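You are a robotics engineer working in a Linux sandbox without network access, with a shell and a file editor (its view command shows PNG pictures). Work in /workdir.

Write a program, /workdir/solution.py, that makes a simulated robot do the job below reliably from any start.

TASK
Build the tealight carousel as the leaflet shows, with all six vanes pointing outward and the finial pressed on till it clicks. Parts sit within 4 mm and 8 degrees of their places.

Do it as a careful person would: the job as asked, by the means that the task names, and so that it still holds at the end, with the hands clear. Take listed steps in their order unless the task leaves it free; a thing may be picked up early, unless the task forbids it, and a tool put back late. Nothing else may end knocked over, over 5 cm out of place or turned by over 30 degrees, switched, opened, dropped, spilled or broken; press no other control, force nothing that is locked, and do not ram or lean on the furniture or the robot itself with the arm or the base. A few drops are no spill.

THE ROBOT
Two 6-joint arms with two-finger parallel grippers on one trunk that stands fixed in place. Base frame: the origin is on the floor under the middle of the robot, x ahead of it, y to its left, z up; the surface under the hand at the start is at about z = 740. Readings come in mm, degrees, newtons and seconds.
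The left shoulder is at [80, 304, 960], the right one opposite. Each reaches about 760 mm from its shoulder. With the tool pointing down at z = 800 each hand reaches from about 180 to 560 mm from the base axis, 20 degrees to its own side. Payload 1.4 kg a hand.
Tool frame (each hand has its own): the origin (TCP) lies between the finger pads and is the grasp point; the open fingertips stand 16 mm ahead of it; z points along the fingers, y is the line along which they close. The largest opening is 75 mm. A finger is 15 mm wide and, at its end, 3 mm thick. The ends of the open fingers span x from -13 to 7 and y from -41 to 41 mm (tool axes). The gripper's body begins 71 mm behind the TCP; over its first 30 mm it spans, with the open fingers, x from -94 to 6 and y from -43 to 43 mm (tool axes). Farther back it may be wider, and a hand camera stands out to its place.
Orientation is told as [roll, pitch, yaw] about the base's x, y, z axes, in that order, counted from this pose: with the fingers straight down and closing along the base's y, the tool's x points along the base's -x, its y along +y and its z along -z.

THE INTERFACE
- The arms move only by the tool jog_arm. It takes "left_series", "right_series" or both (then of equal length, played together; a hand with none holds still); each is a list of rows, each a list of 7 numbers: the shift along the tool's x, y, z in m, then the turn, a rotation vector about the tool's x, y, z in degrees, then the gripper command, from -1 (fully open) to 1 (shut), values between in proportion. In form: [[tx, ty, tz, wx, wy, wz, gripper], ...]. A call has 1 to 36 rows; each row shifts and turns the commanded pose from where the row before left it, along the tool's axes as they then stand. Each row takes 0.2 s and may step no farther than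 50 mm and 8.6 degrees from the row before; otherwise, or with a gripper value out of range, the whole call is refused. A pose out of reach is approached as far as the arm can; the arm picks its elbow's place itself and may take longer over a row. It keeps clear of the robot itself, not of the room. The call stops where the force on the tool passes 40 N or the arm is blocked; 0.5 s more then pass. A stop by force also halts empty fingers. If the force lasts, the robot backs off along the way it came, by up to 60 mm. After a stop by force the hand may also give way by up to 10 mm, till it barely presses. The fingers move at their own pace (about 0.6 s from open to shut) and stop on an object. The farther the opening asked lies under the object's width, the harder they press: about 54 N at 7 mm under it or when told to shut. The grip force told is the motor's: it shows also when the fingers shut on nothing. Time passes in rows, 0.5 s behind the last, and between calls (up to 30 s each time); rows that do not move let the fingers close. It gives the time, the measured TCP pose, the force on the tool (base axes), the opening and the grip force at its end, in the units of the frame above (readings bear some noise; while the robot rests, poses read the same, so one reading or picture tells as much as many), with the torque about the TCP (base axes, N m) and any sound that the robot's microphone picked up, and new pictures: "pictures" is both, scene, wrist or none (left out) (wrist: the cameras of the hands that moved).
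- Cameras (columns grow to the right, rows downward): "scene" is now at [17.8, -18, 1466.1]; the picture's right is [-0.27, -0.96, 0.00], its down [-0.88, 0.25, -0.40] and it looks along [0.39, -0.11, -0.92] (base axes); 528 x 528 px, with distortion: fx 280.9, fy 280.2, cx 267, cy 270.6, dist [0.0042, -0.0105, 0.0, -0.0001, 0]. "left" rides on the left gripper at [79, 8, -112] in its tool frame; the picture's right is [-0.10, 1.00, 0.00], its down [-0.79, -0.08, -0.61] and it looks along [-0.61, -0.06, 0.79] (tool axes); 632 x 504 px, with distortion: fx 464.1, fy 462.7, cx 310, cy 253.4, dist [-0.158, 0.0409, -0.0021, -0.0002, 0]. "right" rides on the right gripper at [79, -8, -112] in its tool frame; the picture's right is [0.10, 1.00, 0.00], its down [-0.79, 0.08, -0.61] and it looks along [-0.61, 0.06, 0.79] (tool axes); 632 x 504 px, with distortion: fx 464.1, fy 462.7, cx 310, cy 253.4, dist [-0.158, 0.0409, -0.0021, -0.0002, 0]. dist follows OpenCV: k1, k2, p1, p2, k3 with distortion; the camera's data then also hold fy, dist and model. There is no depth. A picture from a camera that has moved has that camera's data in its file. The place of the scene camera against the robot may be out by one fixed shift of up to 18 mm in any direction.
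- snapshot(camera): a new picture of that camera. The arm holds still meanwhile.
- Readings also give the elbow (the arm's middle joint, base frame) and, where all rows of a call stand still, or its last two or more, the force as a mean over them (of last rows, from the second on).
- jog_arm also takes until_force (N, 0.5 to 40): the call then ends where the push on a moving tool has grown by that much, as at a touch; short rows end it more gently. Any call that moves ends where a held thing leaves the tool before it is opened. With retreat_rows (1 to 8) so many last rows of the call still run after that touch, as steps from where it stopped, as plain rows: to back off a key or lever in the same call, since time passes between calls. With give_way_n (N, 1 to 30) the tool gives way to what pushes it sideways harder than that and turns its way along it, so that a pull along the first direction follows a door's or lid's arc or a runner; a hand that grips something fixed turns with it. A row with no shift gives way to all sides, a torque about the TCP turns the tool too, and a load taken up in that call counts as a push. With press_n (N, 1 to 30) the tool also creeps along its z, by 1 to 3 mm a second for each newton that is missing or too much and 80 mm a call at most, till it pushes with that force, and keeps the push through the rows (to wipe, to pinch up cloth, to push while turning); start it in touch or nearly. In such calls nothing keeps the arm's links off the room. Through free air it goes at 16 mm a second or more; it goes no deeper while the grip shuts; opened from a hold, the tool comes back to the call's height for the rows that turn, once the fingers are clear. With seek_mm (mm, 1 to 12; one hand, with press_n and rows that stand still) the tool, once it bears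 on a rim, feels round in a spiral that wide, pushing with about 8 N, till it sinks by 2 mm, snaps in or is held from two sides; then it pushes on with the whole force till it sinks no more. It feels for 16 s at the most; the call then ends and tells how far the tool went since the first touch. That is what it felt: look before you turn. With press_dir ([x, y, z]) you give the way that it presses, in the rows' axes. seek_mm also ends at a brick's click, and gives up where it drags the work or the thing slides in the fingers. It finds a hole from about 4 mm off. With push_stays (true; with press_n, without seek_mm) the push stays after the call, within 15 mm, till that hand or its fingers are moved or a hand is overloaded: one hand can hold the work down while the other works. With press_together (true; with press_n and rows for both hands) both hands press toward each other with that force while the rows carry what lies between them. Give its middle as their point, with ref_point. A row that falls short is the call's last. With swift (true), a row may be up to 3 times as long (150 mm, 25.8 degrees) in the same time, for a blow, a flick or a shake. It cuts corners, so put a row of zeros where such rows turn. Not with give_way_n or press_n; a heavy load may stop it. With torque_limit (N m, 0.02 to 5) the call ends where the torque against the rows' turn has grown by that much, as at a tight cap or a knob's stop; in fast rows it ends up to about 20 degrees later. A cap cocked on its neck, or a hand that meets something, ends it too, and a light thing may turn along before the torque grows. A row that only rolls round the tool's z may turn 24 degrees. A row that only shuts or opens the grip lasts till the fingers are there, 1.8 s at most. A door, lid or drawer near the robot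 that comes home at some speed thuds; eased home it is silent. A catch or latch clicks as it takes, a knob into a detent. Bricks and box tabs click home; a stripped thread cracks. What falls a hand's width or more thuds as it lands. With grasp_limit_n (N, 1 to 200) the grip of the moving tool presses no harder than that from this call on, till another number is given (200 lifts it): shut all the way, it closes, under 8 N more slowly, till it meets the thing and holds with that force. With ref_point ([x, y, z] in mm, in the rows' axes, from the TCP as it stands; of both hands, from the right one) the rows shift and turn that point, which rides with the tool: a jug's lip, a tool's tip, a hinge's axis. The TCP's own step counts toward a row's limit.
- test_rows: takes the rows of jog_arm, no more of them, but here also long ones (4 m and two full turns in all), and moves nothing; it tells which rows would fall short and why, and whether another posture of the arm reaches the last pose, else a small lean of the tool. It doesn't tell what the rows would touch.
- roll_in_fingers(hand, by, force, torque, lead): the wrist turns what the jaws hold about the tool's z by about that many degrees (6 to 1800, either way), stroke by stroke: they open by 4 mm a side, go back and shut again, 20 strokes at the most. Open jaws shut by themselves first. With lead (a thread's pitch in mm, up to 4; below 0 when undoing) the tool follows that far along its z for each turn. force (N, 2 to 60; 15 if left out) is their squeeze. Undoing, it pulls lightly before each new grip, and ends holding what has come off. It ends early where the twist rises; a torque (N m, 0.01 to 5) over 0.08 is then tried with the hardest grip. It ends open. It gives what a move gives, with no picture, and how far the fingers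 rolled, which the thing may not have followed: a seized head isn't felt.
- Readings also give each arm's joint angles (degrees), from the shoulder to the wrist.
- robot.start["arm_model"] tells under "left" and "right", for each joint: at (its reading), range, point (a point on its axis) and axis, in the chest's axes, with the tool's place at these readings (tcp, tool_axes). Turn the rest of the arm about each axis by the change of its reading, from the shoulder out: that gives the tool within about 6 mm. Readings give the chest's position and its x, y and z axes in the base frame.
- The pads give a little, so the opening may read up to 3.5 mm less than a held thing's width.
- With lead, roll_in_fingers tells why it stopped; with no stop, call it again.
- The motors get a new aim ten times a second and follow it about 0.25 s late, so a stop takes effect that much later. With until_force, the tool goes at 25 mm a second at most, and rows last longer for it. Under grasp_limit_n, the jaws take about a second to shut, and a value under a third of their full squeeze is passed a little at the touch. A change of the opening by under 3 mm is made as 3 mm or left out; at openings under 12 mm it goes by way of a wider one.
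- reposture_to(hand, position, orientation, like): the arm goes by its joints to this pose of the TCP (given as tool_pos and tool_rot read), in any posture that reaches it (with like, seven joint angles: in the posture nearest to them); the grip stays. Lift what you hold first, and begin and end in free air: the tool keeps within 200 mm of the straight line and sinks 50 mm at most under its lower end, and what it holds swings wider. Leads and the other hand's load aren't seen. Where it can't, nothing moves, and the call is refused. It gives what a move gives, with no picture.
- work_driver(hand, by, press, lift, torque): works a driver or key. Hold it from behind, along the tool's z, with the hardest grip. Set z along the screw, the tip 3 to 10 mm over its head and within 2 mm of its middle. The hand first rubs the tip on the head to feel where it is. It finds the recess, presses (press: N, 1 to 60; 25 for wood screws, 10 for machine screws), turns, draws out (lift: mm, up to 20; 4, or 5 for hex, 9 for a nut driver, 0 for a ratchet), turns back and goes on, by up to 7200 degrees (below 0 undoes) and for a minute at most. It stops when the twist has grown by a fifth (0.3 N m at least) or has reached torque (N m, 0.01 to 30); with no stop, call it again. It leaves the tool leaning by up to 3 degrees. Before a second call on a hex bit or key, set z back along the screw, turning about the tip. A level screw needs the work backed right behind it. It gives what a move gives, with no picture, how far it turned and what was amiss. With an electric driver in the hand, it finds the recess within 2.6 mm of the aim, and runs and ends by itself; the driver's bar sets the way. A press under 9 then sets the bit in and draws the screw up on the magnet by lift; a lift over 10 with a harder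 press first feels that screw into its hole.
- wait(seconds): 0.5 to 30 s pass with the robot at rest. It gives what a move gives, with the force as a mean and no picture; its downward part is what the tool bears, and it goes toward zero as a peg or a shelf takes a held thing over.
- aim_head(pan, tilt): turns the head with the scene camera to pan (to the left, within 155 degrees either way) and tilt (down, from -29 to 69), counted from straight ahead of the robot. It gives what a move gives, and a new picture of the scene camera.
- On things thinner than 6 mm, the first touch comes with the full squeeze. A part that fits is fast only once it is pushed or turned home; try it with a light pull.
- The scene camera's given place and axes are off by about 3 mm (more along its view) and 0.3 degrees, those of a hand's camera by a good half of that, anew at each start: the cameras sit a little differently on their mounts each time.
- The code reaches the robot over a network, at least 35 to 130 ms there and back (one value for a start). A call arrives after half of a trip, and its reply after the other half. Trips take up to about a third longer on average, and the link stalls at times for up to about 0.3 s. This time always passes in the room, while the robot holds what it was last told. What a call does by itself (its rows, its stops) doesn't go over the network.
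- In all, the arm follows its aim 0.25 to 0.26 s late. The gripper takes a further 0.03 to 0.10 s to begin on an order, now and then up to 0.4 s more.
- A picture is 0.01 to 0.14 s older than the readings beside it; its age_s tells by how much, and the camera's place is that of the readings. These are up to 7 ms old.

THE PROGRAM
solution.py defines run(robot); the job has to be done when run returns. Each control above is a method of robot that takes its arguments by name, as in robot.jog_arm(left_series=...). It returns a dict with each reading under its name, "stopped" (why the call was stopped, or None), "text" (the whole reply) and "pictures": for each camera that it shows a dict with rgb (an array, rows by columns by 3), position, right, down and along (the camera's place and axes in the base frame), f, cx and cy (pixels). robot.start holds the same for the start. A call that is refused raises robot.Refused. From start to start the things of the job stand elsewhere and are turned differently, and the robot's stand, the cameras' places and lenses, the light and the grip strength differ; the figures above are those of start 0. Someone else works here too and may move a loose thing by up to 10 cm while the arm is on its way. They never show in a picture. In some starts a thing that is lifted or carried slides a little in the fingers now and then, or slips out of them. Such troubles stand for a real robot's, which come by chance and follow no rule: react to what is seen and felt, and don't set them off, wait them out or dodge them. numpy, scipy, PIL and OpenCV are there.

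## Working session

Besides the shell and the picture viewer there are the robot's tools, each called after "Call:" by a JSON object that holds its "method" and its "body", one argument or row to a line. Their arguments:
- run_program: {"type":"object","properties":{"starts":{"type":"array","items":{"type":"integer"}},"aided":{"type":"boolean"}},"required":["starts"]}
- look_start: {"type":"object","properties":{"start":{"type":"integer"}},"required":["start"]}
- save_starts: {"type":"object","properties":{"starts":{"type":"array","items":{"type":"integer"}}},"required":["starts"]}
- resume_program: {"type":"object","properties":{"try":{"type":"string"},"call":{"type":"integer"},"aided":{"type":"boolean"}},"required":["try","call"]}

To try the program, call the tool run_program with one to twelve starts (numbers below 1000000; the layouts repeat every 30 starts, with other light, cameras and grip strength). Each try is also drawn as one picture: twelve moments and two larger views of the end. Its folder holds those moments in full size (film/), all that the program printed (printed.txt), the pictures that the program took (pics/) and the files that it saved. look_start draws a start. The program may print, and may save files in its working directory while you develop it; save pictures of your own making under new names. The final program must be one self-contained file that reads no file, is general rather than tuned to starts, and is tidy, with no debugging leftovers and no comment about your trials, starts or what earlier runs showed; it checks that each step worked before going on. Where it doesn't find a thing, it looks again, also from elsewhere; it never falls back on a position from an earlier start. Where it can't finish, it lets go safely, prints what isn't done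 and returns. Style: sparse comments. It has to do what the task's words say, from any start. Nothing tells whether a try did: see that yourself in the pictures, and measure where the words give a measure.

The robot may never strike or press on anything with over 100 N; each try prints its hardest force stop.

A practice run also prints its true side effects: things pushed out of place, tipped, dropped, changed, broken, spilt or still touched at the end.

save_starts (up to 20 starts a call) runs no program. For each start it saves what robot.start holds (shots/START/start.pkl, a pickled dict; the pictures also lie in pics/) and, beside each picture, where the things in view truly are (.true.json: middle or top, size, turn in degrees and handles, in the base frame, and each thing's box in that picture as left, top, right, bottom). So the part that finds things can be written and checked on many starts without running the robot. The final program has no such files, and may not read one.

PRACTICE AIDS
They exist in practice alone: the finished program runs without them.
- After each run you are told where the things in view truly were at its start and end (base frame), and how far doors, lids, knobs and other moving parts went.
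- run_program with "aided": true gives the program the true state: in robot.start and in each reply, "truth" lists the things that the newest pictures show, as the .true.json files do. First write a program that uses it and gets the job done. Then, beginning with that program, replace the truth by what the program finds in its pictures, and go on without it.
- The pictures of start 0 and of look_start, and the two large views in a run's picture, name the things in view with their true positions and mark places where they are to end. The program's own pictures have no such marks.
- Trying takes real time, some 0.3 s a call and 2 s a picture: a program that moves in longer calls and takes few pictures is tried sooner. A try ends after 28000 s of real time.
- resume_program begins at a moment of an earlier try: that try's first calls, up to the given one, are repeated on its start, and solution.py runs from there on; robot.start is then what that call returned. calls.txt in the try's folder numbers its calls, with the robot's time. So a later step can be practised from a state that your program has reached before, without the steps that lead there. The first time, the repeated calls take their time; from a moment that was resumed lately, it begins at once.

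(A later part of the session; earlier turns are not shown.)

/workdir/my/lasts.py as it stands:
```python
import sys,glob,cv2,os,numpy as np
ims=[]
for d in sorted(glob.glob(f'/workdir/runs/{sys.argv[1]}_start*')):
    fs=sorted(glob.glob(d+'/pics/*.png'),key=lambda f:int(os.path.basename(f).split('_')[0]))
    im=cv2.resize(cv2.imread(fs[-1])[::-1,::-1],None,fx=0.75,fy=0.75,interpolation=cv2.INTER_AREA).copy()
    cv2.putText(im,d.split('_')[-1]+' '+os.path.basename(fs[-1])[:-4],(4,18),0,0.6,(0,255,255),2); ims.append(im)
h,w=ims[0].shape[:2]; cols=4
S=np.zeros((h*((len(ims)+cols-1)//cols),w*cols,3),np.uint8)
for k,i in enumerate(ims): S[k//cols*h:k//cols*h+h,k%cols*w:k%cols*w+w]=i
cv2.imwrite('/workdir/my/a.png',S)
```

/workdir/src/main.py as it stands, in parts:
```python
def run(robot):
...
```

```bash
cd /workdir && cmp solution.py old/final4.py && python3 my/trace.py $(cd runs; ls -d 061_*) && python3 my/lasts.py 061
```

```text
061_start348 ...... t2x4@21 #1 #1 #1 #1 #1 #1 #1 #1 #1 #1 t3x4@61 #8 t0x5@109 #1 #1 #1 #1 #1 #1 #1 #1 #1 #1 t1x4@146 #5 . Tx3@182 #7 p0x4@219 #5 p0x1@255 p1x3@257 #5 Bx4@286 #13 . Hx3@353 #5 v3x4@386 #6 v4x4@423 #7 v5x4@464 #9 v0x4@507 #9 v1x4@553 #9 v2x4@599 #7 . Fx3@638 #7 .. 

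061_start349 ......... t0x3@27 #1 #1 #1 #1 #1 #1 #1 #1 #1 #1 . t2Lx3@65 #1 #1 #1 #1 #1 #1 #1 #1 #1 #1 . t3Lx3@103 #5 t1Lx4@136 #5 . TLx3@171 #8 . p0Lx3@219 #5 p1Lx4@251 #1 #1 #1 #1 #1 #1 #1 #1 #1 #1 #1 #1 #1 #1 #1 #1 #1 #1 #1 #1 #1 #1 #1 #1 #1 #1 #1 #1 #1 #1 #1 #1 #1 #1 #1 #1 #1 #1 #1 #1 #1 #1 #1 #1 #1 #1 #1 #1 #1 #1 Bx4@365 #20 . HLx3@461 #5 v4x5@494 #9 v5x4@542 #9 v3x4@586 #9 v0x4@633 v4x13@644 #9 v2x4@727 v4x11@737 #9 v1x4@810 v4x9@820 #6 . FLx3@876 #6 . 

061_start350 ....... t3x4@23 #5 t2x4@62 #1 #1 #1 #1 #1 #1 #1 #1 #1 #1 t0x3@99 .. t3x3@114 #5 . t1x3@148 #5 . Tx3@182 #5 p0x4@215 #5 . p1x3@250 #5 Bx4@280 #19 . Hx3@360 #5 v3x4@391 #7 v4x4@430 #6 v5x4@464 #7 v0x4@503 v3x9@513 #7 v1x4@571 v3x9@582 #8 v2x4@640 v3x9@650 #7 . Fx3@703 #7 . 

061_start351 ...... t2x4@21 #1 #1 #1 #1 #1 #1 #1 #1 #1 #1 t3x4@65 #7 t0x4@113 #5 t1x4@150 #5 . Tx3@184 #1 #1 #1 #1 #1 #1 #1 #1 #1 #1 p0x4@217 #5 p0x1@253 p1x3@255 #7 Bx4@293 #17 . Hx3@375 #5 v3x4@408 #6 v4x4@443 #6 v5x4@481 #6 v0x4@515 #7 v1x4@556 #8 v2x4@596 #7 . Fx3@633 #9 . #1 

061_start352 ....... t2x4@24 #5 . t0x3@68 #5 t1x5@103 #5 . t3x3@144 #5 . Tx3@176 #1 #1 #1 #1 #1 #1 #1 #1 #1 #1 #1 #1 #1 #1 #1 #1 . p0x3@221 #5 p0x1@252 p1x3@254 #5 Bx4@284 #13 . Hx3@352 #5 v3x4@385 #9 v4x4@430 #9 v1x4@475 #9 v5x4@522 #11 v0x4@576 #7 v2x4@613 #7 . FLx3@652 t2Lx4@661 ... LOWx1@692 Hx2@694 #7 . 

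061_start353 ...... t0x4@21 #5 t2x4@60 #1 #1 #1 #1 #1 #1 #1 #1 #1 #1 t3x4@97 #5 t1x4@130 #5 . Tx3@165 #5 p0x4@198 #5 . p1x3@233 #5 Bx4@264 #12 . Hx3@332 #5 v3x4@364 #7 v4x4@404 #9 v5x4@450 #9 v0x4@495 #9 v1x4@541 #7 v2x4@578 #8 . Fx3@621 #7 . 

061_start354 ........... t2x3@37 #5 . t1x3@78 #7 t0x4@117 #5 t3x4@151 #5 . Tx3@185 #1 #1 #1 #1 #1 #1 #1 #1 #1 #1 . p0x3@222 #5 p0x1@251 p1x3@253 #5 Bx4@285 #13 . Hx3@354 #5 v3x4@386 #8 v4x4@429 #9 v1x4@479 #9 v5x4@526 #11 . #6 v0x4@597 #11 v2x4@649 #7 . FLx4@689 t3Lx4@703 . t3x3@726 #8 . #1 

061_start355 ............ t2x3@37 #5 t0x4@73 #1 #1 #1 #1 #1 #1 #1 #1 #1 #1 t3x4@110 #5 . t1x3@147 #5 . Tx3@179 #5 p0x4@211 #5 . p1x3@248 #5 Bx4@278 #11 . Hx3@336 #5 v3x4@368 #9 v4x4@412 #9 v5x4@458 #9 v0x4@504 #9 v2x4@551 #9 v1x4@597 #9 . Fx3@642 #7 .. 

061_start356 ...... t2x4@22 #1 #1 #1 #1 #1 #1 #1 #1 #1 #1 t0x4@62 #5 t3x4@99 #5 t1x5@135 #5 . Tx3@179 #5 p0x4@211 #5 p0x1@244 p1x3@246 #5 Bx4@276 #15 . Hx3@349 #5 v3x4@382 #7 v4x4@422 #8 v5x4@463 #7 v0x4@500 #8 v1x4@542 #8 v2x4@585 #7 . Fx3@623 #7 . 

061_start357 ...... t2x4@20 #1 #1 #1 #1 #1 #1 #1 #1 #1 #1 t3x4@62 #5 t0x4@102 #5 t1x4@136 #1 t0Lx1@148 #4 . Tx3@172 #5 p0x4@202 #5 p0x1@235 p1x3@238 #5 Bx4@268 ... LOWx3@295 #11 . Hx3@355 #5 v3x4@389 #8 v4x4@433 #7 v5x4@473 #9 v0x4@516 #6 v1x4@552 #7 v2x4@590 #7 . Fx4@628 #7 .. 

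061_start358 ...... t0x4@20 #5 t2x4@58 #1 #1 #1 #1 #1 #1 #1 #1 #1 #1 t3x4@98 #5 t1x5@131 #7 . TLx3@174 #9 . p0x4@227 #5 . p1Lx3@265 #5 Bx4@298 #11 . Hx3@360 #5 v3x4@394 #8 v4x4@434 #9 v5x4@479 #9 v0x4@525 #9 v1x4@571 #9 v2x4@618 #7 . FLx3@656 t0Lx3@666 . t0x3@684 #7 . 

061_start373 ...... t3x3@19 #11 . t0x3@90 #5 t2x4@125 #7 t1x4@168 #7 . Tx3@212 #5 p0x4@244 #7 . p1x3@286 #5 Bx4@314 #21 . Hx3@410 #5 v3x4@442 #9 v0x4@488 #9 v4x4@533 #11 v1x4@585 #9 v5x5@631 #9 . #6 v2x4@709 #7 . FLx3@749 t2Lx4@762 . t2x3@784 #7 . #1 
```

View /workdir/my/a.png

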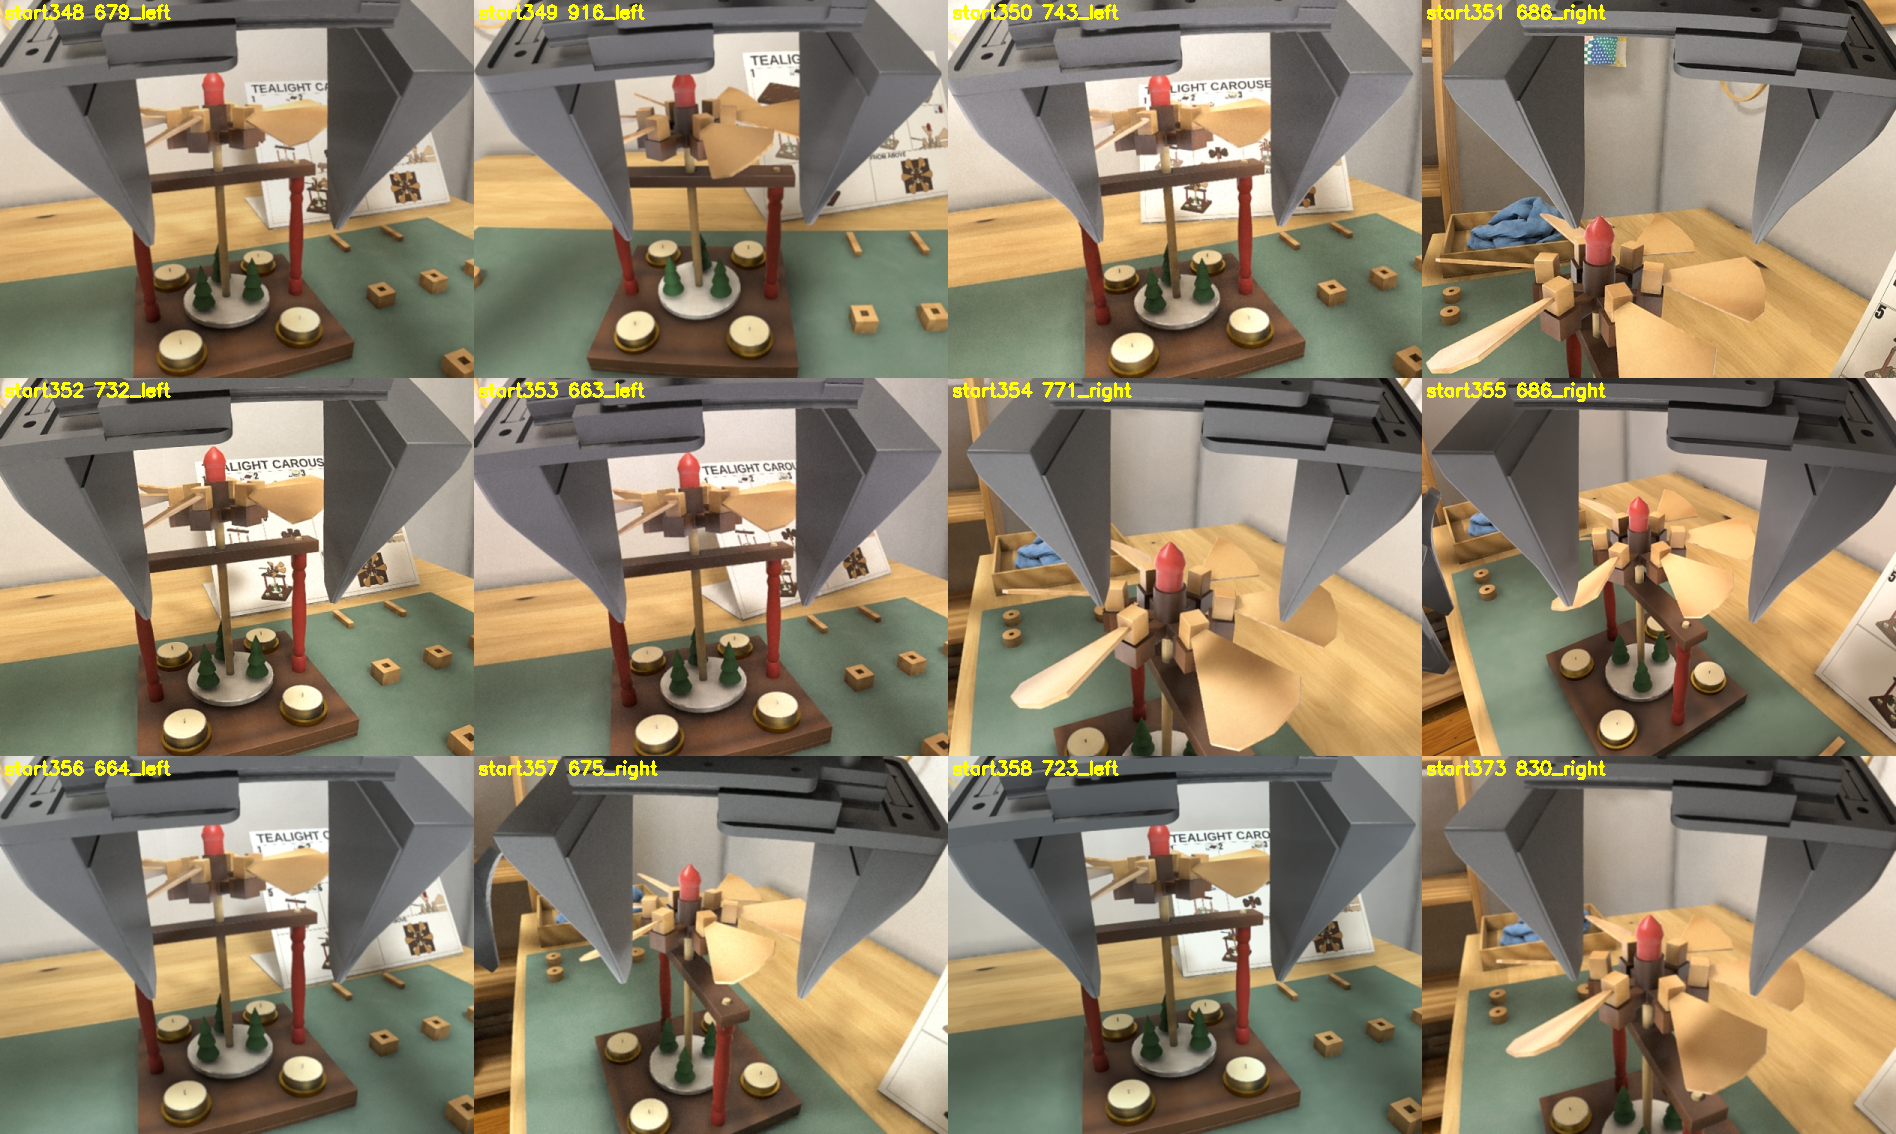

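```bash
cd /workdir && python3 - <<'E'
import glob,cv2,numpy as np,os
def row(run,a,b,n=8,side=''):
    fs=[f for f in sorted(glob.glob(f'/workdir/runs/{run}/pics/*{side}.png')) if a<=int(os.path.basename(f)[:3])<=b and 'scene' not in f]
    fs=[fs[int(i)] for i in np.unique(np.linspace(0,len(fs)-1,n).round())]
    ims=[]
    for f in fs:
        im=cv2.resize(cv2.imread(f)[::-1,::-1],(246,196),interpolation=cv2.INTER_AREA).copy(); cv2.putText(im,run[-3:]+' '+os.path.basename(f)[:5],(4,16),0,0.5,(0,255,255),2); ims.append(im)
    return np.hstack(ims+[np.zeros_like(ims[0])]*(n-len(ims)))
cv2.imwrite('my/a.png',np.vstack([row('061_start349',262,362,side='left'),row('061_start349',262,362,side='right'),row('061_start350',99,125),row('061_start352',660,700,side='left'),row('061_start352',660,705,side='right'),row('061_start357',268,310,side='right')]))
E
```

```text
(no output)
```

View /workdir/my/a.png

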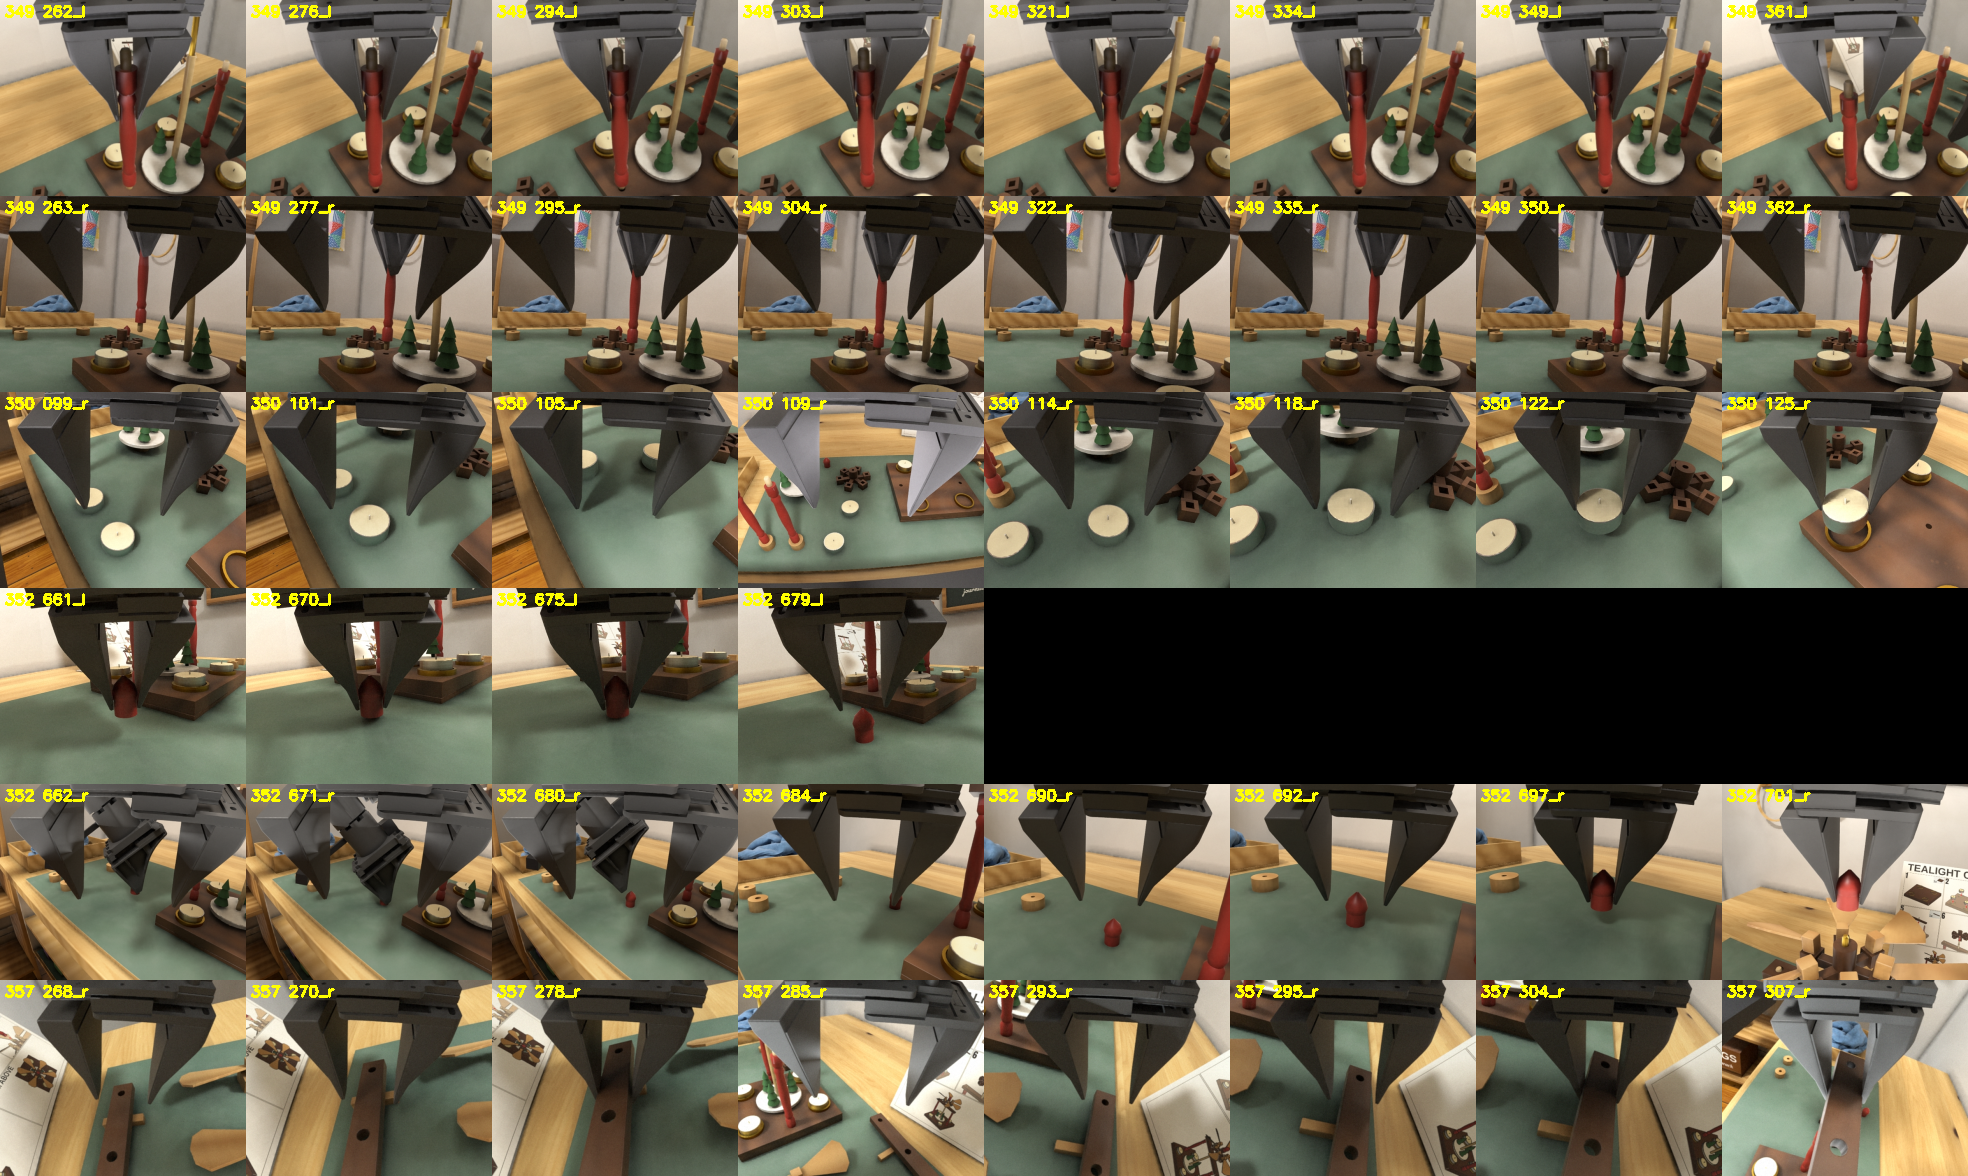

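```bash
cd /workdir && cmp solution.py old/final4.py && cmp solution.py runs/061_start373/solution.py && echo "same file as tried"; python3 -m py_compile solution.py && echo compiles; grep -n -i -E "open\(|pickle|truth|imread|imwrite|# dev|\.note\(|start ?[0-9]|trial run|earlier run" solution.py; grep -c "print(" solution.py; wc -l solution.py
```

```text
same file as tried
compiles
2
2351 solution.py
```

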